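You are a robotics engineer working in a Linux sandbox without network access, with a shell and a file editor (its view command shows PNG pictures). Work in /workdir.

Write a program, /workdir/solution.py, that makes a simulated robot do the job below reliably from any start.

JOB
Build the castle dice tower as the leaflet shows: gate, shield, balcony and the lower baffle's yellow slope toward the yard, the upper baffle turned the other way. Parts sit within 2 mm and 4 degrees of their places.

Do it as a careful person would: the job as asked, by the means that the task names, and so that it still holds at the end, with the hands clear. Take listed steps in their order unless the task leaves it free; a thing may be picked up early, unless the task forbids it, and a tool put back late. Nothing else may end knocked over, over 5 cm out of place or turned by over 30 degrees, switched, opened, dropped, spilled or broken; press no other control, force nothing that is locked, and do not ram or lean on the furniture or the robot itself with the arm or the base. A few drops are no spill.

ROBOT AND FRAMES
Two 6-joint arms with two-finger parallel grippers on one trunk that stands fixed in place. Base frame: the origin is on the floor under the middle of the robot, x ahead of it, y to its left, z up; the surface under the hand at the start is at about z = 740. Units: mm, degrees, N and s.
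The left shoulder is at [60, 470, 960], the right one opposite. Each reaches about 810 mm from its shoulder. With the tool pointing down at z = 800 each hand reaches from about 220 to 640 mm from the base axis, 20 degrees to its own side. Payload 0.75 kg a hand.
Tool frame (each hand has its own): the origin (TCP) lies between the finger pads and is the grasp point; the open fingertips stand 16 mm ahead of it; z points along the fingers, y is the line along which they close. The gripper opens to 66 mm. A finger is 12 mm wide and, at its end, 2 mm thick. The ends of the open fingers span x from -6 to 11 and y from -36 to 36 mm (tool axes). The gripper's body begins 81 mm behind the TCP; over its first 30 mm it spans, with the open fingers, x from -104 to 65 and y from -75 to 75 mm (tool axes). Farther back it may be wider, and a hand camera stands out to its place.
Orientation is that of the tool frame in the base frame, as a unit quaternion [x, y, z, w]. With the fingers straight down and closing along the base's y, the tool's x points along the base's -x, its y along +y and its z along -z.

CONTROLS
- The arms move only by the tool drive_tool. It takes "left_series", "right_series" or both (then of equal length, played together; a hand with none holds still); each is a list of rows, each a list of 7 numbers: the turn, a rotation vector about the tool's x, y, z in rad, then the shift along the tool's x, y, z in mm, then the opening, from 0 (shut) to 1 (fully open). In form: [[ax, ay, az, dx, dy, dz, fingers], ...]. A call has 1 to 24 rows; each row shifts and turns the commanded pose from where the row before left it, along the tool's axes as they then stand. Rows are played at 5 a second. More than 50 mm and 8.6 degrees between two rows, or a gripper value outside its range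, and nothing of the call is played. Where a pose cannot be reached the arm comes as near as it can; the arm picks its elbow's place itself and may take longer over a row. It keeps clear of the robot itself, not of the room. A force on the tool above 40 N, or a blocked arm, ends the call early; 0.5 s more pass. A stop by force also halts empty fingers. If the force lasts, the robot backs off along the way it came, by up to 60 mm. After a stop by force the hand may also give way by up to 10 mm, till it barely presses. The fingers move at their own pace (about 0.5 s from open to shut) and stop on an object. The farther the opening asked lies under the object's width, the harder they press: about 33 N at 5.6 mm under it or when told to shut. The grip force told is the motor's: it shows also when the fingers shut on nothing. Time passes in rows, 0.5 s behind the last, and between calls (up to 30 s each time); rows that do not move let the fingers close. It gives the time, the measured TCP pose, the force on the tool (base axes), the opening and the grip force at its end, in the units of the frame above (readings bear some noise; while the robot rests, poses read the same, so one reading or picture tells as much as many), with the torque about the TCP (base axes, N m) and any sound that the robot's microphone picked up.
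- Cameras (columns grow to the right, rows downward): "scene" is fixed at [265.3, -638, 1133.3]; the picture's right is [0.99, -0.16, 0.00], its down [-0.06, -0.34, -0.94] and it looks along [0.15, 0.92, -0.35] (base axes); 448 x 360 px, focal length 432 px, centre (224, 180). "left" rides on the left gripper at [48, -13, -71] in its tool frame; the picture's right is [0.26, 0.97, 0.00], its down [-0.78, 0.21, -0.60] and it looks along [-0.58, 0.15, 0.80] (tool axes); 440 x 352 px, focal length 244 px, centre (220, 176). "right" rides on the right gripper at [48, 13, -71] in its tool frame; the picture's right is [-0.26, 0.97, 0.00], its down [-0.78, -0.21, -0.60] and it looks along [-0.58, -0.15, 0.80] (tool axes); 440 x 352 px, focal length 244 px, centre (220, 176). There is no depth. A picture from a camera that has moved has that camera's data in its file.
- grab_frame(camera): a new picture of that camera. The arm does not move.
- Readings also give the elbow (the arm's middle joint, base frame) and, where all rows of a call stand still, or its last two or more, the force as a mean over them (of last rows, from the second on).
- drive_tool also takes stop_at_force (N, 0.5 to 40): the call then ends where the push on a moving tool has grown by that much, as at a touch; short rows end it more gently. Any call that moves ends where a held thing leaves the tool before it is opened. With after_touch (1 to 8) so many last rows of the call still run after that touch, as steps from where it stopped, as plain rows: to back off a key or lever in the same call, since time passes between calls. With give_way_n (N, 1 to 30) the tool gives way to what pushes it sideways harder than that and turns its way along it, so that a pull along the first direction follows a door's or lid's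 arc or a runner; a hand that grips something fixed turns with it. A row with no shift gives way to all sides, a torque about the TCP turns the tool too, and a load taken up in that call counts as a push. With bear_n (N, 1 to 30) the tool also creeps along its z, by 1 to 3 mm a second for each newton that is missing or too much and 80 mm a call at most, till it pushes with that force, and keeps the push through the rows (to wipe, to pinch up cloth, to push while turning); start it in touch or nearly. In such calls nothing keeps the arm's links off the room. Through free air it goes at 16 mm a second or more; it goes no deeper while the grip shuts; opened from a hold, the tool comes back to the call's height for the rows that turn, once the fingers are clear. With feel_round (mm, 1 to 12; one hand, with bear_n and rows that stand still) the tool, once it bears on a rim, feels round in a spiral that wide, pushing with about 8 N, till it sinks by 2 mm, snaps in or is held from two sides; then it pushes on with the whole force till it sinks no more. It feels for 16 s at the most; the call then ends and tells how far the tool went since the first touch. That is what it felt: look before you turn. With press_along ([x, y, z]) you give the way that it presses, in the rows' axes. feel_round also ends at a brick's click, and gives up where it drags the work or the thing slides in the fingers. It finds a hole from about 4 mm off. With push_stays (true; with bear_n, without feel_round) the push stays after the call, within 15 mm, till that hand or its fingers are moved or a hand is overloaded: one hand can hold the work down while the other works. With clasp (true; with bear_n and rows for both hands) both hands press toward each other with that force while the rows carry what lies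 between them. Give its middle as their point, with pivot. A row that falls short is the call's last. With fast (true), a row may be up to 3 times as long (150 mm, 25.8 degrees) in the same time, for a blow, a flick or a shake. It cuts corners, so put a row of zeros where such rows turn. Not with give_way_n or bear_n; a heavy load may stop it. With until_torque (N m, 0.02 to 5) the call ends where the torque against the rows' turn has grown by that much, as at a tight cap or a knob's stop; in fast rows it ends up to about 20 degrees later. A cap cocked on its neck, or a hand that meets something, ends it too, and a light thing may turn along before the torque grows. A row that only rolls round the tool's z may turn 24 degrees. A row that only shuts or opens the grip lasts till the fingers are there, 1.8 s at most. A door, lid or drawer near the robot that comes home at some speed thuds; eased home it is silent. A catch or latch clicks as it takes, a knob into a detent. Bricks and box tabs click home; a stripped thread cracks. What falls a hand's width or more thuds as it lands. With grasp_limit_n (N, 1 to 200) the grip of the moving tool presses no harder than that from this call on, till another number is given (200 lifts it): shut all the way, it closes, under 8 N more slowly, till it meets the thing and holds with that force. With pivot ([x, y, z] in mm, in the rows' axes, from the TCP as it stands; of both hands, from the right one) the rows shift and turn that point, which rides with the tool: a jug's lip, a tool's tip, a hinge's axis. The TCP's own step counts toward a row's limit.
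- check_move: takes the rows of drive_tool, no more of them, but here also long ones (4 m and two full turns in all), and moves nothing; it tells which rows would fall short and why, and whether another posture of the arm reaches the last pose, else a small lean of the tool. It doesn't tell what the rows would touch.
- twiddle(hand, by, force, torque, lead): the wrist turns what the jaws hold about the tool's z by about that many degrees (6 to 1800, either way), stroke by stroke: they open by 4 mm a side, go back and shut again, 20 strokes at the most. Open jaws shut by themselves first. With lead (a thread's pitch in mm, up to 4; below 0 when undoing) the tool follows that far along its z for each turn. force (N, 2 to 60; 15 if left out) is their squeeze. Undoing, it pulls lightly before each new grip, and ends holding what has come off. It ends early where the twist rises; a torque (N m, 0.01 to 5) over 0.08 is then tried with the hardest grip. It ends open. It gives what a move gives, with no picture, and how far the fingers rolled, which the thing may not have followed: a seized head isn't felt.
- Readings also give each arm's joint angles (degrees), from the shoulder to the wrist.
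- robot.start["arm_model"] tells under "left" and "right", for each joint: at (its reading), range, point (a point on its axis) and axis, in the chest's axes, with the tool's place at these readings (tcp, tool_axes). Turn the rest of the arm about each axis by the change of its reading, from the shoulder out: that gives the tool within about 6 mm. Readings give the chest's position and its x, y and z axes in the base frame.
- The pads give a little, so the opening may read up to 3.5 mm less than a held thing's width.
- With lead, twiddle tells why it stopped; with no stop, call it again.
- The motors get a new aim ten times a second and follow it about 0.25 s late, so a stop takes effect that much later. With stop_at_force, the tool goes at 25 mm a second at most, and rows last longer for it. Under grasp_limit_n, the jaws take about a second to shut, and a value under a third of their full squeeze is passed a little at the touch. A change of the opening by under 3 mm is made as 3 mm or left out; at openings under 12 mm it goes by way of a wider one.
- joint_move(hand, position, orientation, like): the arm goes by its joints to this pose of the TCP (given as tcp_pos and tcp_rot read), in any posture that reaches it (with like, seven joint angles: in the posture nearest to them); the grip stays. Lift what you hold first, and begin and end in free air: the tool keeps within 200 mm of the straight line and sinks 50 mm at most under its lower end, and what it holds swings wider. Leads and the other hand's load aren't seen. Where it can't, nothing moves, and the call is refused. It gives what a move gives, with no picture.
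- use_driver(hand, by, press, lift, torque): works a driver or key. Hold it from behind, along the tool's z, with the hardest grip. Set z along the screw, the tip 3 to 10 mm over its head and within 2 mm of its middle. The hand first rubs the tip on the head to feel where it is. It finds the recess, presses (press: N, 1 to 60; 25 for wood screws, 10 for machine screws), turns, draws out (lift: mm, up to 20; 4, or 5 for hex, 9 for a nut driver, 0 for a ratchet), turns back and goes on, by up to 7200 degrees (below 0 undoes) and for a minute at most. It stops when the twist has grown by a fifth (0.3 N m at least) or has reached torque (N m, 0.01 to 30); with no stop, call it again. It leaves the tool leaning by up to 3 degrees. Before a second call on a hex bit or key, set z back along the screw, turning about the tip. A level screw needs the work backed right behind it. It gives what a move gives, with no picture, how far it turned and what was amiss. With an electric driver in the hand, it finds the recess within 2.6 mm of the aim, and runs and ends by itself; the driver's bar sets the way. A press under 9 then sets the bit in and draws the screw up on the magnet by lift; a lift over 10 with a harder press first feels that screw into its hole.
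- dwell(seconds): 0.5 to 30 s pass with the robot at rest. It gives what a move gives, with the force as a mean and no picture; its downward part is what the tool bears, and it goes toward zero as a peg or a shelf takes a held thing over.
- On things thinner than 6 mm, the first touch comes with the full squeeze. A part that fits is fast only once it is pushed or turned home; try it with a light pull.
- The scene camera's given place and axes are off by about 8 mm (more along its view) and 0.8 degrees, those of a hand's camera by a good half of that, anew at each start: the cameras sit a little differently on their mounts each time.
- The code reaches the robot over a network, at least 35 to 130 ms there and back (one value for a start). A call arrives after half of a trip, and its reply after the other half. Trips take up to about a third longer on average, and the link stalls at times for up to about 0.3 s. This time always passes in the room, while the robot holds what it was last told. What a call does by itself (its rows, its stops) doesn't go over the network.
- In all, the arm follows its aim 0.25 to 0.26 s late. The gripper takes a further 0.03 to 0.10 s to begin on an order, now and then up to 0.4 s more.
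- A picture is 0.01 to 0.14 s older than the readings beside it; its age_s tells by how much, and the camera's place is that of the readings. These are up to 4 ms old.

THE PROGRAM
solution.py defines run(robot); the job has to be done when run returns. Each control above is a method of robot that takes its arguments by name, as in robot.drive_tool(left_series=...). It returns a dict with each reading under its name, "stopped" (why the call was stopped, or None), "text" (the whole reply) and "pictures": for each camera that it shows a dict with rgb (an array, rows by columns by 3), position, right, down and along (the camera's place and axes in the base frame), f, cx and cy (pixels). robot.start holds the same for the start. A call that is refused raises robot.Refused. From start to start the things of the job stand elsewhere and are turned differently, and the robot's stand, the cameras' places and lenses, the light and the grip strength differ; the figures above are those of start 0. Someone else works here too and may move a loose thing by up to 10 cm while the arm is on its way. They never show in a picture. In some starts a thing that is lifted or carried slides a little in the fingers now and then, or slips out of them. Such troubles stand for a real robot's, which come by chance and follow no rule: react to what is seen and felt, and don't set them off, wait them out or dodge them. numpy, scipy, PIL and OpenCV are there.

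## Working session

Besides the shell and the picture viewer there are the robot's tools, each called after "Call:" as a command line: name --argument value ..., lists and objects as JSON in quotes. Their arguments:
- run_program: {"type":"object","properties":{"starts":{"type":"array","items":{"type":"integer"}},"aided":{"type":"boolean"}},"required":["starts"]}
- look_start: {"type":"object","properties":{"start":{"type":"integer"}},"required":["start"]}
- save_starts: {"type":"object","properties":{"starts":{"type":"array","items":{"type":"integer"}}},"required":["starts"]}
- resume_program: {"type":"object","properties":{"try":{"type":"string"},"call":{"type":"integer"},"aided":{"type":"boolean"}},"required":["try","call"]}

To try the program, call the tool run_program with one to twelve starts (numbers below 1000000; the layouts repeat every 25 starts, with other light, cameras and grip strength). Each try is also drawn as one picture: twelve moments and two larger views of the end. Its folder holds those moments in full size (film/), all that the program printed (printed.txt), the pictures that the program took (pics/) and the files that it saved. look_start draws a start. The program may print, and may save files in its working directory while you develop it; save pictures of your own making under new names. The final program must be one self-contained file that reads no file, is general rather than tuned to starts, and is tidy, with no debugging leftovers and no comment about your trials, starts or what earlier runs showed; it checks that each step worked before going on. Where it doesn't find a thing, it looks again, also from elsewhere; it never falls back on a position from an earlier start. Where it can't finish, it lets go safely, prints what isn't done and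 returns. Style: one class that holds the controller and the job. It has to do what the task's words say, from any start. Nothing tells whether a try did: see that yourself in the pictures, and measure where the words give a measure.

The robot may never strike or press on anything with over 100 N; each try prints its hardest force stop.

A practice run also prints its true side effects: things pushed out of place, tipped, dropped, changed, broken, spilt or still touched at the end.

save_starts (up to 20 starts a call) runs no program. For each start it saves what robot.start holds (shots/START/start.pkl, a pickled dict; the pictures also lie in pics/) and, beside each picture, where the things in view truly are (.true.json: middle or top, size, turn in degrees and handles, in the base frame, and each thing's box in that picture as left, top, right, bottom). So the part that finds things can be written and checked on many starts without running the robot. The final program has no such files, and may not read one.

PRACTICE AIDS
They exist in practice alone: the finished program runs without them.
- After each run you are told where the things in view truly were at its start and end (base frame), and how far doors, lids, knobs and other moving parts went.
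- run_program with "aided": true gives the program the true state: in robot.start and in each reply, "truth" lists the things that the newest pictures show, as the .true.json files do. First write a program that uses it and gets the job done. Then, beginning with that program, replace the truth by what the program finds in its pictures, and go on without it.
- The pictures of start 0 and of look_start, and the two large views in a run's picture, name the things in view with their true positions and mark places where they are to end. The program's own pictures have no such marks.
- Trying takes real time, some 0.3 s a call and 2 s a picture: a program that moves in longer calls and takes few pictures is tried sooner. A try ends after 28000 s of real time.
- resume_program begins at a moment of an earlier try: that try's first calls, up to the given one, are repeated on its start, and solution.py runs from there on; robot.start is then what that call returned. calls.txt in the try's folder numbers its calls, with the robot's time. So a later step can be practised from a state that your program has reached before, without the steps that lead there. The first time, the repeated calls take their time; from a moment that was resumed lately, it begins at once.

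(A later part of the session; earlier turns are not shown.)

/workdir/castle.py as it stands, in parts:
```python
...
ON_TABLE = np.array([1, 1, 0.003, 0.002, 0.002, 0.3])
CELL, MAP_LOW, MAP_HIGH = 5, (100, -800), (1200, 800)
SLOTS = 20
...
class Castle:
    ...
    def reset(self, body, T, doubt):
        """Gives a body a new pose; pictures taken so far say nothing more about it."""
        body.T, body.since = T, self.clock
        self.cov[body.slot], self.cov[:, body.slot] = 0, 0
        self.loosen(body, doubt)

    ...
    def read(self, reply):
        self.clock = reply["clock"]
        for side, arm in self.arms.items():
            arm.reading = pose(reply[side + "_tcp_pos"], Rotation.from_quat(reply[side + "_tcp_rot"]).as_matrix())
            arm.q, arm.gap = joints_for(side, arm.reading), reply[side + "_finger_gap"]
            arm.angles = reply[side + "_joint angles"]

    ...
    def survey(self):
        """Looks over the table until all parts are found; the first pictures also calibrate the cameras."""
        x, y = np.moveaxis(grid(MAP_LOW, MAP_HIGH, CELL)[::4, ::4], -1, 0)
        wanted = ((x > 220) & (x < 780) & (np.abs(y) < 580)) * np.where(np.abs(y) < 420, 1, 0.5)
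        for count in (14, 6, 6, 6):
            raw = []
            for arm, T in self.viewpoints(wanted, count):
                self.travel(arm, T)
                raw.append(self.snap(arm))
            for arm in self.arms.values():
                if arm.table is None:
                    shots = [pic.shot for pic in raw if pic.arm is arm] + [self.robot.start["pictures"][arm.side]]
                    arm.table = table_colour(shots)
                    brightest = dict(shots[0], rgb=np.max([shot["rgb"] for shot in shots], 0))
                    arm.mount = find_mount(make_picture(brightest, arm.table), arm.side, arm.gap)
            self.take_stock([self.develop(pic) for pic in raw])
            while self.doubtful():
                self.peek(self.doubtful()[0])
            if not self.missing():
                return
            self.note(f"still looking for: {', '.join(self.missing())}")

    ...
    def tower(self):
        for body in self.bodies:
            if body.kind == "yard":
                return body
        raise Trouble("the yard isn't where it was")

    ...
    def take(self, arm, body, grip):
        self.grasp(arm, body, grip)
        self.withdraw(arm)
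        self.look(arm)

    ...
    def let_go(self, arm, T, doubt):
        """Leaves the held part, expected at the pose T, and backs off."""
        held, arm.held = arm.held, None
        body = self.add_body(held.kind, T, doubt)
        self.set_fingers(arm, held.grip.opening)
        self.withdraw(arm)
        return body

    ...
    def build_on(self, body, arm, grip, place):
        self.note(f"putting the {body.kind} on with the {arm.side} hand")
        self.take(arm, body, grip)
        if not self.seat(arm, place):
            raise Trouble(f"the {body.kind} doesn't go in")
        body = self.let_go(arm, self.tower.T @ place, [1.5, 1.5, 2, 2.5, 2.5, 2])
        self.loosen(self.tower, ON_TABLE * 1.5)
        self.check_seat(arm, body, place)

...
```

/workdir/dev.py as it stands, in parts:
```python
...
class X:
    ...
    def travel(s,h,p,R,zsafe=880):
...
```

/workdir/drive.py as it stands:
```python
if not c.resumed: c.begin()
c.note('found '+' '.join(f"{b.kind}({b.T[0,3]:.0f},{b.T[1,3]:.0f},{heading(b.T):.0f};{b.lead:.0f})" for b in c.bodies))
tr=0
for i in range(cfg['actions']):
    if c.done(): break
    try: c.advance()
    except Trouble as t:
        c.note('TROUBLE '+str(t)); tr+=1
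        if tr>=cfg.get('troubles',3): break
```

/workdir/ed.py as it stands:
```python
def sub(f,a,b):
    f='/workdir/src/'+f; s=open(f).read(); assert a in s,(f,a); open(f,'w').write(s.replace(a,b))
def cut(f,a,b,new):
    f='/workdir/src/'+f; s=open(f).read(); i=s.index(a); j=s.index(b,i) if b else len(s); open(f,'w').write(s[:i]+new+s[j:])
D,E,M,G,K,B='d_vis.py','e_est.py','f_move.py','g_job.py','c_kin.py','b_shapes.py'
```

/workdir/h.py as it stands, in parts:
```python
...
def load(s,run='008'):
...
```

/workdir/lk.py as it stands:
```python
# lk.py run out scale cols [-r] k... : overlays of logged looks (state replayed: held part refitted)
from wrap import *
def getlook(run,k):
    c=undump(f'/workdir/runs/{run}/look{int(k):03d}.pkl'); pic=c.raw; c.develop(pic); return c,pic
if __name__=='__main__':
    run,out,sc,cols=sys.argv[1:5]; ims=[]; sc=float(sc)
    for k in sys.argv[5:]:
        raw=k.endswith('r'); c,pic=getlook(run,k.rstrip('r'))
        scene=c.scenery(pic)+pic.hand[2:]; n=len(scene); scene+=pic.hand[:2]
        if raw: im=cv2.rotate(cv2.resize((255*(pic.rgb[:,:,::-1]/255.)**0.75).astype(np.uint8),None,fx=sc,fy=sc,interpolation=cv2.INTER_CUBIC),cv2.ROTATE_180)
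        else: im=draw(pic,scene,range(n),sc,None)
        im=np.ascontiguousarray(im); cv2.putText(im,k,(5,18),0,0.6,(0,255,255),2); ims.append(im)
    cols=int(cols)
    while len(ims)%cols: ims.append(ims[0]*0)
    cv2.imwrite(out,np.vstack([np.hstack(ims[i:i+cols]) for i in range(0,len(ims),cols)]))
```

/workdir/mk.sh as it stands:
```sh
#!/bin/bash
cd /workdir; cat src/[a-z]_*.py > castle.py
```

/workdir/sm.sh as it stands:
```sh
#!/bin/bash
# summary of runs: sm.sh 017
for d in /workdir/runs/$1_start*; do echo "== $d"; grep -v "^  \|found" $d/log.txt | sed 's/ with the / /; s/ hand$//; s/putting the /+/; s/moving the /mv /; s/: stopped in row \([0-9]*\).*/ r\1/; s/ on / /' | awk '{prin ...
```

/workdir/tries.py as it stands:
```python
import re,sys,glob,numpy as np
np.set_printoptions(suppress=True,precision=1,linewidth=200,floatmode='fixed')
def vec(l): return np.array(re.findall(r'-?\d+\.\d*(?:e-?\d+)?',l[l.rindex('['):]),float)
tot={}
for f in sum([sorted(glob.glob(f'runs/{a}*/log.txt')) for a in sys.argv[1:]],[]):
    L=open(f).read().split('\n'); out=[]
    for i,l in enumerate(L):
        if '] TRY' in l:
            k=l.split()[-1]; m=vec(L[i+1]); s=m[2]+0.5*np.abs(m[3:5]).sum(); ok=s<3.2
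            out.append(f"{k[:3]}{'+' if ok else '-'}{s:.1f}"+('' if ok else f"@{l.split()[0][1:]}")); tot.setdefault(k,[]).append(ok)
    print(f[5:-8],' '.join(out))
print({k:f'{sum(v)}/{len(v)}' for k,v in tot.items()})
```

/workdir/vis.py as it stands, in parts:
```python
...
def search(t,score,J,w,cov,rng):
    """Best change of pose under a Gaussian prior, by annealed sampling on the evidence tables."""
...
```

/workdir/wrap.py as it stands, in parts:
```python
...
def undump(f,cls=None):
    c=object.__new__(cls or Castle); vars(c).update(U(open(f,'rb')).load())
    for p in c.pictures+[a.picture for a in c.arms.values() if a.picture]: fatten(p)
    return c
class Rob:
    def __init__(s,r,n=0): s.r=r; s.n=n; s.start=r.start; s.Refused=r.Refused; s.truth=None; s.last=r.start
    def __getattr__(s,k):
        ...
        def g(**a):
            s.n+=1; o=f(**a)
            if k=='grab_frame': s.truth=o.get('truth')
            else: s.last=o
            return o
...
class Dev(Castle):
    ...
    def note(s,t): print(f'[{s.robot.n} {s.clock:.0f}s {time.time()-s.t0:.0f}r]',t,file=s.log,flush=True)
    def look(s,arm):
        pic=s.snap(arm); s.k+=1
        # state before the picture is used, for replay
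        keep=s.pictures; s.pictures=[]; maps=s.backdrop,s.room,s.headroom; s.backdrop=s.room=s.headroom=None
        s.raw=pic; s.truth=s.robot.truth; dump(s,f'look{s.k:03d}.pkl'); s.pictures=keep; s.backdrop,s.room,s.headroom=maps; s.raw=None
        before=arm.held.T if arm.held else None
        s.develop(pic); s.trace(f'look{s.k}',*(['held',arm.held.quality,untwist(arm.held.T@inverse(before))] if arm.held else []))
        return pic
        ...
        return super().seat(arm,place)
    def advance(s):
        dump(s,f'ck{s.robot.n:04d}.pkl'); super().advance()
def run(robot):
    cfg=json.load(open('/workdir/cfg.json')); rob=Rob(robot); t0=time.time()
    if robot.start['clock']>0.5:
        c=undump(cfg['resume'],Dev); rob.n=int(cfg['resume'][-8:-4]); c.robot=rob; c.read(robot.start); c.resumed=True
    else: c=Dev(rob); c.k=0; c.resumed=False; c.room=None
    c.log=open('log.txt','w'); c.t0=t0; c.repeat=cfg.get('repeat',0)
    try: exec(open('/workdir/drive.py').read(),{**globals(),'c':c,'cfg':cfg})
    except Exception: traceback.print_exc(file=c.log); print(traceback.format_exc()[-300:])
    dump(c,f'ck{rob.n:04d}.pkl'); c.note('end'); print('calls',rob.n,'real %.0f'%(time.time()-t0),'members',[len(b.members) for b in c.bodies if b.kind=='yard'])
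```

```bash
cd /workdir && ./sm.sh 027; python tries.py 027; grep -h placed runs/027_start*/log.txt | awk '{$1="";$2=""; print}' | head -60
```

```text
== /workdir/runs/027_start25
32 sliding the yard left | 45 mv balcony right | 61 +ramp left | 99 TROUBLE the ramp doesn't sit right | 99 +ramp right | 124 +gate left | 152 +baffle left | 174 +shield right | 198 +baffle left | 223 +balcony right | 249 +crown left | 279 +turret left | 303 end | 
== /workdir/runs/027_start27
32 mv shield right | 49 sliding the yard left | 68 mv crown right | 94 mv baffle left | 116 mv turret right | 139 mv baffle left | 159 +ramp left | 190 +gate left | 220 +baffle left | 247 +shield right | 275 +baffle left | 301 +balcony right | 329 +crown right | 352 +turret right | 376 end | 
== /workdir/runs/027_start28
32 sliding the yard left | 47 mv crown right | 69 +ramp left | 100 +gate left | 131 mv shield right | 135 TROUBLE the shield isn't where it was | 139 taking another look at the shield | 142 mv shield left | 163 mv baffle right | 185 +baffle right | 210 +shield left | 236 +baffle left | 262 +balcony right | 286 +crown right | 313 +turret right | 336 end | 
== /workdir/runs/027_start30
32 mv ramp left | 48 mv crown left | 68 sliding the yard left | 81 +ramp left | 108 +gate left | 146 +baffle left | 175 +shield right | 201 +baffle left | 232 +balcony right | 259 +crown left | 287 +turret right | 318 end | 
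== /workdir/runs/027_start31
32 mv baffle left | 51 sliding the yard right | 67 mv baffle left | 88 mv turret right | 109 +ramp right | 133 +gate left | 165 +baffle left | 191 +shield right | 223 +baffle left | 226 TROUBLE the baffle isn't where it was | 228 +baffle left | 252 +balcony right | 279 +crown right | 317 +turret right | 342 end | 
== /workdir/runs/027_start32
32 mv turret left | 50 sliding the yard left | 67 mv baffle right | 89 +ramp right | 113 +gate left | 145 +baffle right | 174 +shield right | 198 +baffle left | 223 +balcony right | 248 +crown left | 275 +turret left | 301 end | 
027_start25 ram+2.3 ram+2.6 gat+0.8 baf+0.3 shi+0.9 baf+0.2 bal+0.9 cro+-0.2 tur+0.8
027_start27 ram+1.4 gat+1.6 baf+0.7 shi+0.6 baf+0.8 bal+1.6 cro+0.5 tur+0.4
027_start28 ram+2.8 gat+1.7 baf+0.3 shi+0.5 baf+0.7 bal+0.4 cro+0.4 tur+0.6
027_start30 ram+2.1 gat+0.6 baf+0.5 shi+0.2 baf+0.2 bal+0.7 cro+0.3 tur-8.8@309 tur+1.5
027_start31 ram+2.7 gat+2.0 baf+1.5 shi+0.6 baf+1.7 bal+0.4 cro-4.1@305 cro+0.6 tur+1.3
027_start32 ram+2.5 gat+0.6 baf+1.4 shi+0.9 baf+0.1 bal+0.7 cro+0.2 tur+-0.2
{'ramp': '7/7', 'gate': '6/6', 'baffle': '12/12', 'shield': '6/6', 'balcony': '6/6', 'crown': '6/7', 'turret': '6/7'}
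  placed found [-1.14 -6.36 0.98 -0.4 0.92 -0.14]
  placed found [-0.61 -3.48 2.17 -0.17 0.83 0.07]
  placed found [-1.34 -3.07 1.16 -0.19 1.12 0.3 ]
  placed found [ 0.2 -0.21 0.07 -1.37 -0.24 0.13]
  placed found [-0.04 0.2 0.46 0.11 0.02 -0.2 ]
  placed found [-0.71 0.71 0.96 0.15 0.34 -0.39]
  placed found [ 0.12 -0.32 0.3 -0.25 0.15 0.1 ]
  placed found [ 0.8 0.25 0.27 0.02 0.13 -0.04]
  placed found [-0.1 -0.59 0.34 0.42 -0.97 -0.1 ]
  placed found [ 0.93 -0.25 -0.37 -0.37 -0.22 -0.23]
  placed found [-0.3 -0.44 -1.69 -0.5 2.06 -0.07]
  placed found [ 0.39 -0.31 0.35 -0.86 -0.96 -0.06]
  placed found [ 0.04 0.44 0.58 0.2 -0.09 -0.19]
  placed found [-0.3 0.19 0.44 -0.73 -0.78 -0.33]
  placed found [ 0.46 0.08 0.27 0.26 -0.07 0.16]
  placed found [-0.3 -0.26 0.46 0.03 -0.02 -0.1 ]
  placed found [-0.05 -0.39 0.05 0.25 -0.25 -0.24]
  placed found [-1. -0.82 -0.48 1.5 -0.21 -0.64]
  placed found [ 0.95 0.42 -1.1 -0.27 -1.96 -0.17]
  placed found [ 0.86 -0.07 0.38 0.84 0.27 0.01]
  placed found [-0.26 -0.27 0.95 -0.37 0.79 -0.06]
  placed found [-0.64 0.77 0.58 -0.21 0.17 0.22]
  placed found [ 0.41 -1.2 0.64 -0.3 -0.29 0.19]
  placed found [ 0.85 -0.18 0.6 0.15 -1.28 -0.28]
  placed found [-0.44 -0.11 0.18 -0.25 -0.04 -0.07]
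  placed found [-0.33 1.04 -0.27 0.61 0.66 -0.49]
  placed found [-0.74 -0.65 -0.22 0.22 0.13 0.35]
  placed found [-0.26 -0.75 0.24 -0.38 0.36 0.05]
  placed found [-0.37 -0.27 0.41 0.33 0.22 0.19]
  placed found [-0.97 0.92 1.1 0.82 1.02 -0.39]
  placed found [-0.1 -0.84 0.13 -0.36 -0.03 0.21]
  placed found [ 0.17 -0.22 0.69 -0.51 0.61 -0.37]
  placed found [ 0.67 0.81 0.1 -0.23 -0.12 -0.04]
  placed found [ 0.66 0.2 -0.31 0.41 0.28 -0.51]
  placed found [-0.88 -0.71 0.39 0.09 0.44 0.26]
  placed found [ 0.21 0.41 1.34 1.42 0.36 -0.2 ]
  placed found [-0.32 0.6 1.33 0.25 0.31 0.04]
  placed found [ 0.02 0.4 0.36 -0.51 0.01 0.31]
  placed found [-0.67 -0.52 0.77 -0.18 -0.12 -0.01]
  placed found [ 0.72 -0.56 0.79 -0.43 0.08 0.23]
  placed found [-0.42 0.76 -0.19 0.09 -0.21 -0.18]
  placed found [-0.33 0.03 -0.87 -0.33 -0.03 -0.19]
  placed found [ 0.61 -0.46 -2.7 0.29 -1.59 0.02]
  placed found [ 0.11 0.21 1.56 1.82 -0.54 -0.13]
  placed found [-0.06 -0.42 0.73 -0.28 0.24 -0.09]
  placed found [ 0.56 -0.32 1.02 -0.33 -0.6 0.16]
  placed found [-0.04 -0.07 0.29 -0.37 -0.3 0.12]
  placed found [ 0.36 -0.16 0.35 0.04 -0.08 -0.14]
  placed found [-0.32 0.16 0.32 -0.61 -0.45 -0.16]
  placed found [-0.08 -0.17 -0.54 -1.15 0.48 -0.05]
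  placed found [ 1.32 0.53 0.3 -0.08 -0.15 -0.16]
```

```bash
cd /workdir && sed -n '/putting the ramp/,/TROUBLE/p' runs/027_start25/log.txt | head -50 | cut -c1-200; cat t25.py
```

```text
[61 109s 148r] putting the ramp on with the left hand
  [65 116s] look9
  [65 116s]      ramp found 0.53 0.97 521 [-0.54  0.83  3.1   0.17 -0.13  0.68]
  [66 118s]   settle 0 [-0.29  0.25 -1.14 -0.11 -0.4   0.  ] > [-0.29  0.25 -1.14 -0.11 -0.4   0.  ] 0.47
  [67 120s]   settle 0 [ 0.27 -0.92 -0.39  0.1  -0.31  0.13] > [ 0.27 -0.92 -0.39  0.1  -0.31  0.13] 0.84
  [68 120s] look10
  [68 120s]      ramp found 0.53 0.96 714 [ 0.25  0.46  1.48  0.02 -0.29 -0.21]
  [71 124s] look11 held 0.58 [ 0.43  0.31 -0.53  0.06 -0.13 -0.05]
  [74 130s] look12 held 0.48 [ 0.94 -0.35 -2.1  -0.01  0.46 -0.1 ]
  [74 130s]      yard found 0.51 0.97 2115 [ 0.28 -0.29 -0.52 -0.17  0.09  0.07]
  [77 133s] look13 held 0.42 [-0.23  0.04  0.37  0.21 -0.52  0.  ]
  [77 133s]      yard found 0.5 0.95 2477 [ 0.13 -0.4  -0.16  0.   -0.08 -0.02]
  [79 135s] look14 held 0.42 [ 0.17  0.07 -0.11 -0.08 -0.1  -0.  ]
  [79 135s]      yard found 0.5 0.96 2452 [ 0.2   0.06 -0.12  0.22 -0.07 -0.21]
  [82 139s]   settle 3 [ 1.94 -0.86 -2.76 -0.28 -0.65  0.2 ] > [-0.01  0.01 -0.23 -0.01 -0.23 -0.12] 0.24
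  [84 142s]   settle 1 [ 1.69  0.24  0.03  0.07 -0.26 -0.2 ] > [ 1.11  0.04  0.35 -0.03 -0.22 -0.21] 0.86
  [86 145s]   settle 1 [-0.9   1.03 -0.76  0.08  0.21 -0.01] > [-0.74  0.9  -0.58  0.03  0.1  -0.06] 0.94
  [87 148s] standoff [ 0.72 -0.29  2.56  0.18  0.58 -0.12]
  [89 150s] look15 held 0.53 [-0.09 -0.08  0.23 -0.26  0.46 -0.05]
  [89 150s]      yard found 0.49 0.95 2564 [-0.17  0.11 -0.11  0.11  0.03  0.11]
  [89 150s] TRY ramp
  [89 150s] standoff [-1.    0.38  2.18  0.31  0.    0.2 ]
  [92 154s] look16
  [92 154s]      yard found 0.5 0.96 3052 [-0.18  0.23 -0.16  0.15  0.08  0.04]
  [92 154s]      ramp found 0.4 0.94 480 [-1.33 -6.44  0.87 -0.53  1.01 -0.11]
  [92 154s] placed found [-1.14 -6.36  0.98 -0.4   0.92 -0.14]
  [95 160s] look17
  [95 160s]      yard found 0.55 0.94 2789 [ 0.48 -1.51 -0.3  -0.36 -0.12  0.24]
  [95 160s]      ramp found 0.54 0.95 431 [ 1.43  5.46  1.13  0.04 -0.23  0.23]
  [95 160s] placed found [-0.61 -3.48  2.17 -0.17  0.83  0.07]
  [99 171s] look18
  [99 171s]      yard found 0.59 0.88 3195 [ 0.4   0.58 -0.18  0.08 -0.14 -0.18]
  [99 171s]      ramp found 0.46 0.89 574 [-9.51  0.39  4.3   0.06  0.48  0.57]
  [99 171s] placed found [-1.34 -3.07  1.16 -0.19  1.12  0.3 ]
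[99 171s 228r] TROUBLE the ramp doesn't sit right
[99 171s 228r] putting the ramp on with the right hand
  [102 177s] look19
  [102 177s]      ramp found 0.64 0.98 496 [ 1.1   3.2  -1.84 -0.75 -1.   -0.02]
  [105 181s]   settle 2 [0.28 0.15 3.19 0.07 0.33 0.3 ] > [ 0.1  -0.15  1.79  0.07  0.33  0.31] 0.61
  [107 185s]   settle 1 [-0.51 -1.45  1.12  0.1   0.05  0.24] > [ 0.05 -0.09  1.11 -0.05  0.12 -0.01] 0.46
  [108 185s] look20
  [108 185s]      ramp found 0.59 0.95 545 [-0.55  0.76  0.48  0.24 -0.78 -0.08]
  [111 188s] look21 held 0.56 [ 0.38 -0.24 -0.33 -0.11  0.08  0.44]
  [113 190s] look22 held 0.57 [ 0.05 -0.01 -0.1  -0.15  0.03  0.06]
  [113 190s]      yard found 0.54 0.97 2331 [-0.22  0.2  -0.41 -0.37  0.08 -0.16]
  [116 193s] look23 held 0.57 [ 0.01 -0.02  0.02 -0.17  0.01 -0.04]
  [116 193s]      yard found 0.5 0.96 2381 [-0.08 -0.2  -0.35 -0.44  0.03 -0.08]
  [116 193s]   settle 0 [-0.15 -0.28  1.11  0.01 -0.4   0.18] > [-0.15 -0.28  1.11  0.01 -0.4   0.18] 0.6
  [117 196s]   settle 0 [-0.78 -0.66 -0.36 -0.07  0.1  -0.02] > [-0.78 -0.66 -0.36 -0.07  0.1  -0.02] 0.79
  [119 198s]   settle 1 [ 1.15 -0.52  0.58 -0.05 -0.29  0.13] > [ 1.09  0.14  0.4  -0.02 -0.18  0.14] 0.86
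from wrap import *
import re
from lk import getlook
cases=[]
for f in sorted(glob.glob('runs/02[05]_start*/log.txt')):
    k=None
    for l in open(f):
        m=re.search(r'\] look(\d+)',l)
        if m: k=int(m[1])
        if '] placed' in l: cases.append((f.split('/')[1],k))
ev0=C.evidence
res={}
for run,k in cases:
    for g in map(float,sys.argv[1:]):
        c,pic=getlook(run,k); rgb=pic.rgb; pic.rgb=(150*(rgb/150)**g).astype(np.float32)
        def ev(p,e,reach,g=g):
            o,s,st=ev0(p,e,reach); return o,s,st
        t=c.tower; body=c.bodies[-1]; place=inverse(t.T)@body.T
        c.observe(pic,t); v=c.observe(pic,body); miss=untwist(inverse(t.T@place)@body.T)
        res.setdefault((body.kind,g),[]).append(miss)
for (kind,g),v in sorted(res.items()):
    v=np.array(v); print(kind,g,len(v),'mean',v.mean(0),'sd',v.std(0),'z',v[:,2].round(1) if kind=='ramp' else '')
```

```bash
cd /workdir && cat > slides.py <<'E'
import re,sys,glob,numpy as np
np.set_printoptions(suppress=True,precision=1,linewidth=200,floatmode='fixed')
def vec(l): return np.array(re.findall(r'-?\d+\.\d*(?:e-?\d+)?',l[l.rindex('['):]),float)
for f in sum([sorted(glob.glob(f'runs/{a}*/log.txt')) for a in sys.argv[1:]],[]):
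    act=''
    for l in open(f):
        if not l.startswith(' '): act=l.split(']')[-1].strip()[:28]; n=0
        if ' held ' in l:
            n+=1; v=vec(l); q=float(l.split('held')[1].split()[0])
            if np.abs(v[:3]).max()>2.5 or np.abs(v[3:]).max()>3.5 and 'turret' not in act or q<0.3: print(f[5:-8],act,n,re.search(r'look\d+',l)[0],q,v)
E
python slides.py 020 025 027
```

```text
020_start2 putting the gate on with the 4 look43 0.49 [-0.3  0.0  5.4 -0.1 -0.1 -0.2]
020_start3 putting the gate on with the 4 look23 0.44 [ 1.4 -0.1 -0.8 -0.2 -5.5 -0.1]
020_start3 putting the baffle on with t 2 look56 0.49 [ 0.8  0.2  9.9  0.3 -5.3  0.2]
020_start8 TROUBLE the left arm was sto 1 look8 0.5 [ 0.8  0.1  0.4  0.7 12.4  1.1]
020_start8 putting the baffle on with t 2 look64 0.48 [-0.2  0.0  6.8 -1.1  1.3 -0.6]
020_start8 putting the crown on with th 1 look77 0.39 [ 0.2 -0.0  2.6 -0.1  0.1  0.0]
025_start1 moving the baffle with the r 2 look9 0.46 [ 0.7  0.1  6.2  0.5 -2.2  0.1]
025_start1 putting the baffle on with t 2 look39 0.34 [ 0.6  0.3  3.1  2.7 -2.8 -0.1]
025_start1 putting the crown on with th 5 look70 0.29 [ 0.0 -0.0 -0.1  0.8  0.1  0.0]
025_start7 putting the ramp on with the 1 look31 0.47 [-1.7 -0.3  3.3  0.8  3.8  0.6]
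025_start7 putting the ramp on with the 1 look45 0.51 [-1.3  0.0  2.8  1.3  1.7  0.0]
025_start8 moving the shield with the r 2 look9 0.38 [-0.0 -0.0  6.8 -0.1  0.5 -0.1]
025_start8 putting the balcony on with  2 look63 0.39 [ 0.5 -0.1  5.7  0.1 -2.2 -0.0]
025_start8 putting the crown on with th 2 look70 0.37 [ 0.4  0.1  3.2  0.0 -2.6 -0.3]
025_start9 moving the baffle with the l 1 look19 0.43 [ 3.0  0.6  1.6  2.6  1.5 -4.0]
027_start25 putting the gate on with the 2 look29 0.5 [ 1.1  0.0 13.8  0.6 -5.6  0.2]
027_start25 putting the baffle on with t 2 look37 0.41 [-0.6 -0.0  7.1 -0.6  2.7 -0.2]
027_start25 putting the shield on with t 2 look44 0.55 [ 0.6  0.1  6.2  0.7  2.1 -0.2]
027_start25 putting the crown on with th 2 look65 0.39 [-0.5  0.1  3.7 -0.4  1.6  0.2]
027_start27 putting the baffle on with t 2 look61 0.45 [-0.3 -0.1  5.1  1.1  1.9  0.5]
027_start27 putting the crown on with th 2 look75 0.38 [ 0.7  0.1  4.1  0.2 -4.5  0.3]
027_start28 moving the baffle with the r 1 look35 0.41 [-3.0 -0.7  1.3  0.5  0.3 -0.5]
027_start30 putting the turret on with t 1 look67 0.52 [ 0.5  0.2 -2.5 -0.4 -0.3 -0.0]
027_start31 moving the baffle with the l 2 look4 0.35 [-0.3 -0.0  2.9  0.3  1.4  0.1]
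027_start31 putting the crown on with th 2 look67 0.33 [-0.4 -0.1  4.2 -0.5  3.1 -0.1]
027_start32 moving the baffle with the r 1 look11 0.43 [-2.5 -0.1  1.0  3.0 -0.6  3.3]
027_start32 putting the gate on with the 3 look25 0.56 [ 0.8 -0.2  3.8 -0.5 -1.1 -0.2]
027_start32 putting the baffle on with t 2 look47 0.53 [-0.5 -0.0  4.0 -0.4  2.5 -0.0]
027_start32 putting the crown on with th 2 look61 0.49 [-0.2  0.1  2.8  0.3  1.7  0.2]
```

```bash
cd /workdir && python - <<'E'
from ed import *
sub(G,'''        body = self.let_go(arm, self.tower.T @ place, [1.5, 1.5, 2, 2.5, 2.5, 2])
''','''        body = self.let_go(arm, self.tower.T @ place, ON_TOWER)
''')
sub(G,'''                self.travel(arm, T)
            pic = self.look(arm)
            verdicts''','''                self.travel(arm, T)
                self.reset(body, tower.T @ place, ON_TOWER)
            pic = self.look(arm)
            verdicts''')
sub(E,'''CELL, MAP_LOW''','''ON_TOWER = np.array([1.5, 1.5, 2, 2.5, 2.5, 2])
CELL, MAP_LOW''')
s=open('wrap.py').read()
s=s.replace('''            s.n+=1; o=f(**a)
''','''            s.n+=1
            if k=='drive_tool' and s.drop:
                rows=list(a.values())[0]
                if len(rows)>6:
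                    i=np.random.randint(0,len(rows)-5)
                    for r in rows[i:i+3]: r[6]=min(1,(s.drop+5)/66)
                    s.drop=0
            o=f(**a)
''').replace('s.truth=None;','s.truth=None; s.drop=0;')
s=s.replace('''    def advance(s):
''','''    def take(s,arm,body,grip):
        super().take(arm,body,grip)
        s.drops=getattr(s,'drops',[])
        if s.drops.count(body.kind)<1 and np.random.rand()<s.cfg.get('drop',{}).get(body.kind,0):
            s.drops.append(body.kind); s.robot.drop=arm.gap; s.note('DROP')
    def advance(s):
''').replace("c.t0=t0;","c.t0=t0; c.cfg=cfg; np.random.seed(os.getpid());")
open('wrap.py','w').write(s)
E
./mk.sh; echo '{"actions":60,"troubles":14,"resume":"","repeat":0,"drop":{"ramp":0.5,"gate":0.5,"baffle":0.4,"shield":0.5,"balcony":0.7,"crown":0.7,"turret":0.8}}' > cfg.json
```

```text
(no output)
```

Call:
run_program --starts '[26,29,33,34,35,36]' --aided true

```text
start 26: the program ran to its end; ended at 1230 s after 665 calls; force stops 1, the hardest at 60 N; side effects: none; picture: runs/028_start26/film.png
truly, at the start (base frame, mm): castle courtyard middle [556.0, 75.0, 754.0], turned 100.0 degrees; beige ramp middle [378.0, 162.0, 755.0], turned 161.0 degrees; gate storey middle [379.0, 315.0, 762.0], turned 161.0 degrees; baffle floor middle [403.0, -18.0, 750.0], turned -65.0 degrees; shield storey middle [294.0, 45.0, 756.0], turned 171.0 degrees; baffle floor middle [481.0, 272.0, 750.0], turned -175.0 degrees; balcony storey middle [474.0, -225.0, 756.0], turned 147.0 degrees; battlements middle [599.0, 240.0, 755.0], turned -39.0 degrees; red roofed turret middle [493.0, -29.0, 758.0], turned -90.0 degrees
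truly, at the end (base frame, mm): castle courtyard middle [333.0, 16.0, 754.0], turned 111.0 degrees; beige ramp middle [304.0, 5.0, 771.0], turned 111.0 degrees; gate storey middle [303.0, 5.0, 778.0], turned 111.0 degrees; baffle floor middle [304.0, 6.0, 850.0], turned -69.0 degrees; shield storey middle [304.0, 5.0, 828.0], turned 111.0 degrees; baffle floor middle [303.0, 5.0, 806.0], turned 111.0 degrees; balcony storey middle [308.0, 7.0, 872.0], turned 111.0 degrees; battlements middle [304.0, 5.0, 899.0], turned 111.0 degrees; red roofed turret middle [473.0, -57.0, 750.0], turned -39.0 degrees; leaflet middle [818.0, 31.0, 873.0], turned -90.0 degrees
calls 665 real 2600 members [8]

start 29: the program ran to its end; ended at 828 s after 449 calls; force stops 0; side effects: none; picture: runs/028_start29/film.png
truly, at the start (base frame, mm): castle courtyard middle [356.0, 58.0, 754.0], turned 174.0 degrees; beige ramp middle [589.0, 313.0, 755.0], turned -98.0 degrees; gate storey middle [478.0, 213.0, 762.0], turned 88.0 degrees; baffle floor middle [449.0, -74.0, 750.0], turned 88.0 degrees; shield storey middle [407.0, -207.0, 756.0], turned 111.0 degrees; baffle floor middle [644.0, 237.0, 750.0], turned 88.0 degrees; balcony storey middle [598.0, -228.0, 756.0], turned 82.0 degrees; battlements middle [561.0, -56.0, 755.0], turned 163.0 degrees; red roofed turret middle [446.0, 30.0, 758.0], turned 38.0 degrees; leaflet middle [788.0, -28.0, 873.0], turned -86.0 degrees
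truly, at the end (base frame, mm): castle courtyard middle [288.0, 29.0, 754.0], turned 171.0 degrees; beige ramp middle [515.0, 126.0, 767.0], turned 124.0 degrees; gate storey middle [470.0, 209.0, 762.0], turned 89.0 degrees; baffle floor middle [449.0, -74.0, 750.0], turned 88.0 degrees; shield storey middle [407.0, -207.0, 756.0], turned 111.0 degrees; baffle floor middle [459.0, 380.0, 750.0], turned -105.0 degrees; balcony storey middle [598.0, -228.0, 756.0], turned 82.0 degrees; battlements middle [443.0, -379.0, 755.0], turned 105.0 degrees; red roofed turret middle [446.0, 30.0, 758.0], turned 38.0 degrees
calls 449 real 1856 members [1]

start 33: the program ran to its end; ended at 872 s after 538 calls; force stops 0; side effects: none; picture: runs/028_start33/film.png
truly, at the start (base frame, mm): castle courtyard middle [590.0, 19.0, 754.0], turned 70.0 degrees; beige ramp middle [449.0, 301.0, 755.0], turned -66.0 degrees; gate storey middle [615.0, 319.0, 762.0], turned -84.0 degrees; baffle floor middle [633.0, 235.0, 750.0], turned 105.0 degrees; shield storey middle [429.0, -74.0, 756.0], turned -20.0 degrees; baffle floor middle [403.0, 53.0, 750.0], turned 51.0 degrees; balcony storey middle [431.0, -220.0, 756.0], turned -121.0 degrees; battlements middle [578.0, -203.0, 755.0], turned 180.0 degrees; red roofed turret middle [644.0, -151.0, 758.0], turned -65.0 degrees
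truly, at the end (base frame, mm): castle courtyard middle [367.0, -15.0, 754.0], turned 82.0 degrees; beige ramp middle [449.0, 301.0, 755.0], turned -66.0 degrees; gate storey middle [615.0, 319.0, 762.0], turned -84.0 degrees; baffle floor middle [469.0, 458.0, 750.0], turned 90.0 degrees; shield storey middle [451.0, -380.0, 756.0], turned 45.0 degrees; baffle floor middle [349.0, 197.0, 750.0], turned 0.0 degrees; balcony storey middle [431.0, -220.0, 756.0], turned -121.0 degrees; battlements middle [578.0, -203.0, 755.0], turned 180.0 degrees; red roofed turret middle [565.0, -195.0, 758.0], turned -65.0 degrees
calls 538 real 1915 members [1]

start 34: the program ran to its end; ended at 1373 s after 698 calls; force stops 0; side effects: none; picture: runs/028_start34/film.png
truly, at the start (base frame, mm): castle courtyard middle [569.0, 176.0, 754.0], turned 94.0 degrees; beige ramp middle [567.0, 435.0, 755.0], turned -144.0 degrees; gate storey middle [425.0, 228.0, 762.0], turned 177.0 degrees; baffle floor middle [585.0, 304.0, 750.0], turned 173.0 degrees; shield storey middle [444.0, -17.0, 756.0], turned -72.0 degrees; baffle floor middle [725.0, 309.0, 750.0], turned -61.0 degrees; balcony storey middle [594.0, -187.0, 756.0], turned -130.0 degrees; battlements middle [554.0, 18.0, 755.0], turned 158.0 degrees; red roofed turret middle [433.0, -95.0, 758.0], turned -179.0 degrees
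truly, at the end (base frame, mm): castle courtyard middle [328.0, 25.0, 754.0], turned 122.0 degrees; beige ramp middle [301.0, 9.0, 771.0], turned 122.0 degrees; gate storey middle [301.0, 8.0, 778.0], turned 122.0 degrees; baffle floor middle [300.0, 8.0, 806.0], turned 122.0 degrees; shield storey middle [300.0, 8.0, 828.0], turned 122.0 degrees; baffle floor middle [301.0, 7.0, 850.0], turned -58.0 degrees; balcony storey middle [415.0, -60.0, 767.0], turned -19.0 degrees; red roofed turret middle [433.0, -95.0, 758.0], turned -179.0 degrees
calls 698 real 2650 members [6]

start 35: the simulator could not run this start; take another

start 36: the program ran to its end; ended at 1326 s after 694 calls; force stops 1, the hardest at 40 N; side effects: none; picture: runs/028_start36/film.png
truly, at the start (base frame, mm): castle courtyard middle [400.0, 321.0, 754.0], turned -73.0 degrees; beige ramp middle [535.0, 528.0, 755.0], turned -174.0 degrees; gate storey middle [601.0, 77.0, 762.0], turned -178.0 degrees; baffle floor middle [589.0, 396.0, 750.0], turned 98.0 degrees; shield storey middle [423.0, -131.0, 756.0], turned -103.0 degrees; baffle floor middle [349.0, 463.0, 750.0], turned -60.0 degrees; balcony storey middle [323.0, 137.0, 756.0], turned 142.0 degrees; battlements middle [481.0, 194.0, 755.0], turned 67.0 degrees; red roofed turret middle [437.0, 72.0, 758.0], turned 86.0 degrees
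truly, at the end (base frame, mm): castle courtyard middle [290.0, -32.0, 754.0], turned -10.0 degrees; beige ramp middle [296.0, -1.0, 771.0], turned -10.0 degrees; gate storey middle [296.0, -1.0, 778.0], turned -10.0 degrees; baffle floor middle [296.0, -2.0, 850.0], turned 170.0 degrees; shield storey middle [296.0, -2.0, 828.0], turned -10.0 degrees; baffle floor middle [296.0, -1.0, 806.0], turned -10.0 degrees; balcony storey middle [295.0, -6.0, 872.0], turned -10.0 degrees; battlements middle [296.0, -1.0, 899.0], turned -10.0 degrees; red roofed turret middle [432.0, 52.0, 750.0], turned 143.0 degrees
calls 694 real 2653 members [8]
```

```bash
cd /workdir && ./sm.sh 028; python tries.py 028
```

```text
== /workdir/runs/028_start26
32 mv shield left | 51 mv baffle right | 60 DROP | 61 TROUBLE the baffle slipped out of the right | 65 mv baffle right | 84 sliding the yard left | 99 +ramp left | 109 DROP | 110 TROUBLE the ramp slipped out of the left | 114 +ramp left | 141 +gate left | 151 DROP | 152 TROUBLE the gate slipped out of the left | 181 taking another look at the gate | 183 +gate left | 185 TROUBLE the gate isn't where it was | 189 taking another look at the gate | 191 +gate left | 253 TROUBLE the gate doesn't go in | 263 +gate left | 290 +baffle left | 312 +shield left | 336 +baffle right | 369 +balcony right | 377 DROP | 378 TROUBLE the balcony slipped out of the right | 387 taking another look at the balcony | 390 +balcony right | 414 +crown left | 424 DROP | 425 TROUBLE the crown slipped out of the left | 429 taking another look at the crown | 431 taking another look at the crown | 434 +crown left | 435 TROUBLE the left arm was stopped r12 | 436 +crown left | 470 +turret right | 482 DROP | 483 TROUBLE the turret slipped out of the right | 521 TROUBLE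 can't find the turret | 557 TROUBLE can't find the turret | 593 TROUBLE can't find the turret | 629 TROUBLE can't find the turret | 665 TROUBLE can't find the turret | 665 end | 
== /workdir/runs/028_start29
32 taking another look at the shield | 35 taking another look at the shield | 39 sliding the yard left | 55 mv crown right | 65 DROP | 66 TROUBLE the crown slipped out of the right | 71 taking another look at the crown | 73 mv crown right | 92 +ramp left | 102 DROP | 104 TROUBLE the ramp slipped out of the left | 115 +ramp left | 124 TROUBLE the ramp isn't where it was | 143 mv baffle left | 147 TROUBLE the baffle isn't where it was | 165 mv baffle left | 186 +ramp left | 194 TROUBLE the ramp isn't where it was | 213 +ramp left | 217 TROUBLE the ramp isn't where it was | 253 TROUBLE can't find the ramp | 289 TROUBLE can't find the ramp | 307 +ramp left | 311 TROUBLE the ramp isn't where it was | 329 +ramp left | 333 TROUBLE the ramp isn't where it was | 351 +ramp left | 355 TROUBLE the ramp isn't where it was | 391 TROUBLE can't find the ramp | 409 +ramp left | 413 TROUBLE the ramp isn't where it was | 449 TROUBLE can't find the ramp | 449 end | 
== /workdir/runs/028_start33
32 mv baffle left | 50 mv shield right | 69 sliding the yard left | 82 TROUBLE the yard slipped out of the left | 88 mv baffle left | 114 mv turret right | 127 DROP | 128 TROUBLE the turret slipped out of the right | 164 TROUBLE can't find the turret | 198 TROUBLE can't find the turret | 232 TROUBLE can't find the turret | 266 TROUBLE can't find the turret | 300 TROUBLE can't find the turret | 334 TROUBLE can't find the turret | 368 TROUBLE can't find the turret | 402 TROUBLE can't find the turret | 436 TROUBLE can't find the turret | 470 TROUBLE can't find the turret | 504 TROUBLE can't find the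 turret | 538 TROUBLE can't find the turret | 538 end | 
== /workdir/runs/028_start34
32 mv gate left | 43 DROP | 44 TROUBLE the gate slipped out of the left | 48 sliding the yard left | 58 TROUBLE the yard slipped out of the left | 64 mv shield right | 88 sliding the yard left | 105 mv crown right | 128 mv balcony right | 131 TROUBLE the balcony isn't where it was | 133 mv balcony right | 155 mv baffle left | 177 +ramp left | 204 +gate left | 232 +baffle left | 258 +shield right | 271 DROP | 272 TROUBLE the shield slipped out of the right | 282 taking another look at the shield | 285 +shield right | 310 +baffle left | 342 +balcony right | 353 DROP | 354 TROUBLE the balcony slipped out of the right | 394 TROUBLE can't find the balcony and the turret | 432 TROUBLE can't find the balcony and the turret | 470 TROUBLE can't find the balcony and the turret | 508 TROUBLE can't find the balcony and the turret | 546 TROUBLE can't find the balcony and the turret | 584 TROUBLE can't find the balcony and the turret | 622 TROUBLE can't find the balcony and the turret | 660 TROUBLE can't find the balcony and the turret | 698 TROUBLE can't find the balcony and the turret | 698 end | 
== /workdir/runs/028_start35
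32 taking another look at the shield | 34 mv gate left | 37 TROUBLE the gate isn't where it was | 39 taking another look at the gate | 41 mv gate left | 49 DROP | 50 TROUBLE the gate slipped out of the left | 54 taking another look at the gate | 56 mv gate left | 73 sliding the yard right | 88 mv crown right | 98 DROP | 99 TROUBLE the crown slipped out of the right | 104 taking another look at the crown | 106 mv crown right | 128 mv ramp left | 141 DROP | 142 TROUBLE the ramp slipped out of the left | 146 mv ramp left | 167 +ramp left | 196 +gate left | 230 +baffle left | 257 +shield left | 280 +baffle left | 288 DROP | 289 TROUBLE the baffle slipped out of the left | 329 TROUBLE can't find the baffle | 365 TROUBLE can't find the baffle | 
== /workdir/runs/028_start36
32 mv balcony left | 52 mv crown left | 62 DROP | 64 TROUBLE the crown slipped out of the left | 70 taking another look at the crown | 73 mv crown left | 91 sliding the yard left | 104 mv gate left | 118 DROP | 120 TROUBLE the gate slipped out of the left | 126 TROUBLE the left arm was stopped r6 | 129 +ramp left | 161 +gate left | 191 +baffle left | 199 DROP | 201 TROUBLE the baffle slipped out of the left | 205 +baffle left | 231 +shield right | 258 +baffle left | 287 +balcony left | 312 +crown left | 338 +turret left | 350 DROP | 351 TROUBLE the turret slipped out of the left | 390 TROUBLE can't find the turret | 428 TROUBLE can't find the turret | 466 TROUBLE can't find the turret | 504 TROUBLE can't find the turret | 542 TROUBLE can't find the turret | 580 TROUBLE can't find the turret | 618 TROUBLE can't find the turret | 656 TROUBLE can't find the turret | 694 TROUBLE can't find the turret | 694 end | 
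028_start26 ram+2.9 gat-26.2@216 gat-26.3@228 gat-25.5@238 gat-26.9@253 gat+0.5 baf+1.0 shi+2.3 baf+0.0 bal+0.6 cro+0.3
028_start29 
028_start33 
028_start34 ram+1.4 gat+1.0 baf+1.1 shi+1.0 baf+0.2
028_start35 ram+1.6 gat+0.4 baf+0.4 shi+2.5
028_start36 ram+2.0 gat+0.8 baf+0.4 shi+1.6 baf+0.6 bal+0.9 cro+0.6
{'ramp': '4/4', 'gate': '4/8', 'baffle': '7/7', 'shield': '4/4', 'balcony': '2/2', 'crown': '2/2'}
```

```bash
cd /workdir; show(){ awk -v a=$2 -v b=$3 '{n=$1; gsub(/\[/,"",n); if (n+0>=a && n+0<=b) print}' runs/$1/log.txt | grep -v settle | cut -c1-${4:-170}; }; show 028_start26 151 218 | tail -48; echo; show 028_start26 425 440 400; echo; show 028_start36 118 129 400; grep -n "^ *\(125\|126\)" runs/028_start36/calls.txt | cut -c1-300
```

```text
  [176 322s]      balcony found 0.56 0.95 1748 [ 0.78  0.14 -0.03 -0.03  0.21 -0.01]
  [176 322s]      crown found 0.45 0.88 567 [ 0.35 -0.1  -0.89 -0.65  0.6  -0.1 ]
  [179 329s] look40
  [179 329s]      crown found 0.51 0.94 256 [ 0.53  0.27  0.51  0.18 -0.31  0.21]
  [181 332s] look41
  [181 332s]      baffle found 0.44 0.88 903 [-0.05  0.35 -0.81 -1.17 -0.34 -0.03]
  [181 332s]      shield found 0.39 0.94 366 [ 0.16  0.37  0.74 -0.12 -0.12 -0.01]
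  [181 332s]      crown found 0.43 0.8 698 [-0.14  0.28 -0.83 -0.06 -0.1  -0.13]
[181 332s 406r] taking another look at the gate
  [183 337s] look42
  [183 337s]      gate found 0.47 0.92 1711 [-0.36  0.39  1.01  0.53 -0.03  0.52]
  [183 337s]      baffle found 0.51 0.92 1705 [ 0.14  0.67 -0.18  0.66 -0.2  -0.19]
  [183 337s]      yard found 0.42 0.8 818 [-0.26 -0.34  0.64  0.11  1.09  0.03]
[183 337s 413r] putting the gate on with the left hand
  [185 340s] look43
  [185 340s]      gate absent
[185 340s 416r] TROUBLE the gate isn't where it was
  [187 345s] look44
  [187 345s]      baffle found 0.44 0.88 900 [-0.16  0.59 -0.1  -1.16 -0.44 -0.04]
  [187 345s]      shield found 0.41 0.93 369 [ 0.29 -0.01  0.86 -0.18  0.01  0.06]
  [187 345s]      crown found 0.43 0.81 702 [ 0.2   0.03  0.17  0.05 -0.36 -0.36]
  [189 347s] look45
  [189 347s]      baffle found 0.43 0.9 961 [ 0.04  0.4  -0.71 -0.19 -0.04  0.07]
  [189 347s]      crown found 0.46 0.84 798 [-0.   -0.04 -0.64 -0.4  -0.27 -0.23]
  [189 347s]      shield found 0.44 0.96 1356 [-0.52 -0.01  0.36 -0.39  0.32 -0.14]
[189 347s 426r] taking another look at the gate
  [191 352s] look46
  [191 352s]      gate found 0.48 0.92 1701 [-0.38  0.6   0.85  0.87  0.06  0.15]
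  [191 352s]      yard found 0.45 0.83 871 [0.13 0.38 0.44 0.25 0.63 0.08]
  [191 352s]      baffle found 0.52 0.94 1324 [ 0.17  0.05 -0.39  0.23  0.56  0.06]
[191 352s 430r] putting the gate on with the left hand
  [193 356s] look47
  [193 356s]      gate found 0.49 0.96 2415 [ 0.46 -0.72  0.42 -0.18 -0.21 -0.07]
  [197 361s] look48
  [197 361s]      gate found 0.41 0.96 2537 [ 0.24  0.2  -0.2  -0.02 -0.15 -0.2 ]
  [200 365s] look49 held 0.36 [-0.14  0.29  0.15 -0.39 -0.17  0.33]
  [203 370s] look50 held 0.38 [ 0.51 -0.12 -0.43  0.39  0.24  0.02]
  [203 370s]      yard found 0.52 0.93 1474 [ 0.55  0.07  0.6   0.07  0.24 -0.01]
  [206 373s] look51 held 0.37 [-0.07  0.02  0.03 -0.1  -0.1   0.05]
  [206 373s]      yard found 0.49 0.88 1547 [-0.07  0.15 -0.42 -0.3   0.33 -0.09]
  [215 388s] look52 held 0.38 [ 0.12 -0.01 -0.08 -0.08 -1.39  0.02]
  [215 388s]      yard found 0.41 0.9 1311 [-0.05  0.1  -0.03  0.15  0.01 -0.  ]
  [215 388s] standoff [-5.77  1.93 24.75  1.41  1.5   0.19]
  [215 388s] standoff [-5.77  1.93 24.75  1.41  1.5   0.19]
  [216 388s] look53 held 0.37 [ 0.03  0.01 -0.    0.06  0.05 -0.05]
  [216 388s]      yard found 0.42 0.89 1320 [-0.09  0.13 -0.27  0.24 -0.17  0.01]
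  [216 388s] TRY gate
  [216 388s] standoff [-5.68  1.83 24.77  1.35  1.44  0.23]

[425 746s 1983r] TROUBLE the crown slipped out of the left hand
  [429 754s] look112
  [429 754s]      yard found 0.51 0.89 1302 [-0.17 -0.21 -0.49  0.31  0.82 -0.13]
[429 754s 1994r] taking another look at the crown
  [431 760s] look113
[431 760s 1999r] taking another look at the crown
  [434 763s] look114
[434 763s 2004r] putting the crown on with the left hand
[435 767s 2008r] TROUBLE the left arm was stopped: stopped in row 12 (left hand): the force on the tool passed its limit at 60 N (the readings are from after the stop); the commanded pose is now the measured one
[436 768s 2010r] putting the crown on with the left hand
  [438 772s] look115
  [438 772s]      crown found 0.47 0.95 2583 [ 0.09 -1.1   1.08 -0.11 -0.05  0.38]

  [118 224s] look22 held 0.53 [ 0.4   0.18 -0.79 -0.08 -0.38 -0.24]
[118 224s 290r] DROP
[120 231s 300r] TROUBLE the gate slipped out of the left hand
  [125 241s] look23
  [125 241s]      yard found 0.45 0.7 882 [-1.19 -0.21  0.81 -0.86  0.21 -0.03]
[126 244s 313r] TROUBLE the left arm was stopped: stopped in row 6 (left hand): the force on the tool passed its limit at 40 N (the readings are from after the stop); the commanded pose is now the measured one
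  [129 249s] look24
  [129 249s]      turret found 0.43 0.8 111 [ 0.27  0.34 -0.12 -0.39  0.08 -0.18]
  [129 249s]      shield found 0.49 0.85 576 [-0.17  0.77  0.2   0.75 -1.09 -0.09]
  [129 249s]      baffle found 0.45 0.86 158 [ 0.43  0.05 -0.13 -0.06 -0.19 -0.07]
[129 249s 320r] putting the ramp on with the left hand
125:125 241.3 s grab_frame
126:126 243.5 s drive_tool
```

```bash
cd /workdir && python lk.py 028_start26 tmp/a.png 1.1 3 42 43 46 47 50 114; cat > t26.py <<'E'
from wrap import *
def tr(run,k):
    c=undump.__globals__['U'](open(f'/workdir/runs/{run}/look{k:03d}.pkl','rb')).load()
    return c
for run,k,names in (('028_start26',42,['gate']),('028_start26',43,['gate']),('028_start26',47,['gate']),('028_start26',114,['batt']),('028_start26',115,['batt']),('028_start36',23,[]),('028_start36',24,[])):
    c=tr(run,k); t=c['truth']; t=t['things'] if isinstance(t,dict) and 'things' in t else t
    print(run,k,{s:(a.q.round(0),a.reading[:3,3].round(0)) for s,a in c['arms'].items()})
    for x in t:
        if any(n in x['name'] for n in names): print('   ',x)
E
python t26.py
```

```text
028_start26 42 {'left': (array([ -3.,  22., 103., -23.,  72., 137.]), array([418., 380., 860.])), 'right': (array([  5.,  -9., 120.,  -2.,  67.,   1.]), array([ 359., -450.,  960.]))}
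    {'name': 'gate storey', 'centre': [381.0, 315.0, 762.0], 'size': [54.0, 66.0, 45.0], 'yaw': 170.0, 'tilt': 0, 'foot_top_z': [740.0, 785.0]}
028_start26 43 {'left': (array([-24.,  16., 116.,  -4.,  49.,  76.]), array([380., 314., 833.])), 'right': (array([  5.,  -9., 120.,  -2.,  67.,   1.]), array([ 359., -450.,  960.]))}
    {'name': 'gate storey', 'centre': [359.0, 261.0, 762.0], 'size': [54.0, 66.0, 45.0], 'yaw': 171.0, 'tilt': 0, 'foot_top_z': [740.0, 785.0]}
028_start26 47 {'left': (array([-33.,  17., 115.,  -4.,  50.,  65.]), array([358., 262., 832.])), 'right': (array([  5.,  -9., 120.,  -2.,  67.,   1.]), array([ 359., -450.,  960.]))}
    {'name': 'gate storey', 'centre': [359.0, 261.0, 762.0], 'size': [54.0, 66.0, 45.0], 'yaw': 171.0, 'tilt': 0, 'foot_top_z': [740.0, 785.0]}
028_start26 114 {'left': (array([ -54.,   18.,  122.,    5.,   64., -155.]), array([225., 268., 813.])), 'right': (array([  5., -10., 120.,  -3.,  67.,   1.]), array([ 358., -451.,  965.]))}
    {'name': 'battlements', 'centre': [558.0, 185.0, 755.0], 'size': [58.0, 70.0, 30.0], 'yaw': -61.0, 'tilt': 0, 'foot_top_z': [740.0, 770.0]}
028_start26 115 {'left': (array([-28.,  57.,  45.,  -3.,  81., -58.]), array([558., 192., 814.])), 'right': (array([  5., -10., 120.,  -3.,  67.,   1.]), array([ 358., -451.,  965.]))}
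    {'name': 'battlements', 'centre': [558.0, 185.0, 755.0], 'size': [58.0, 70.0, 30.0], 'yaw': -61.0, 'tilt': 0, 'foot_top_z': [740.0, 770.0]}
028_start36 23 {'left': (array([ -4.,  35.,  86., -26.,  97., 112.]), array([417., 357., 876.])), 'right': (array([  3.,  -8., 117.,   1.,  70.,  -3.]), array([ 363., -452.,  964.]))}
028_start36 24 {'left': (array([-47.,  -5., 119.,  -4.,  63.,   0.]), array([269., 227., 944.])), 'right': (array([  3.,  -8., 117.,   1.,  70.,  -3.]), array([ 363., -452.,  964.]))}
```

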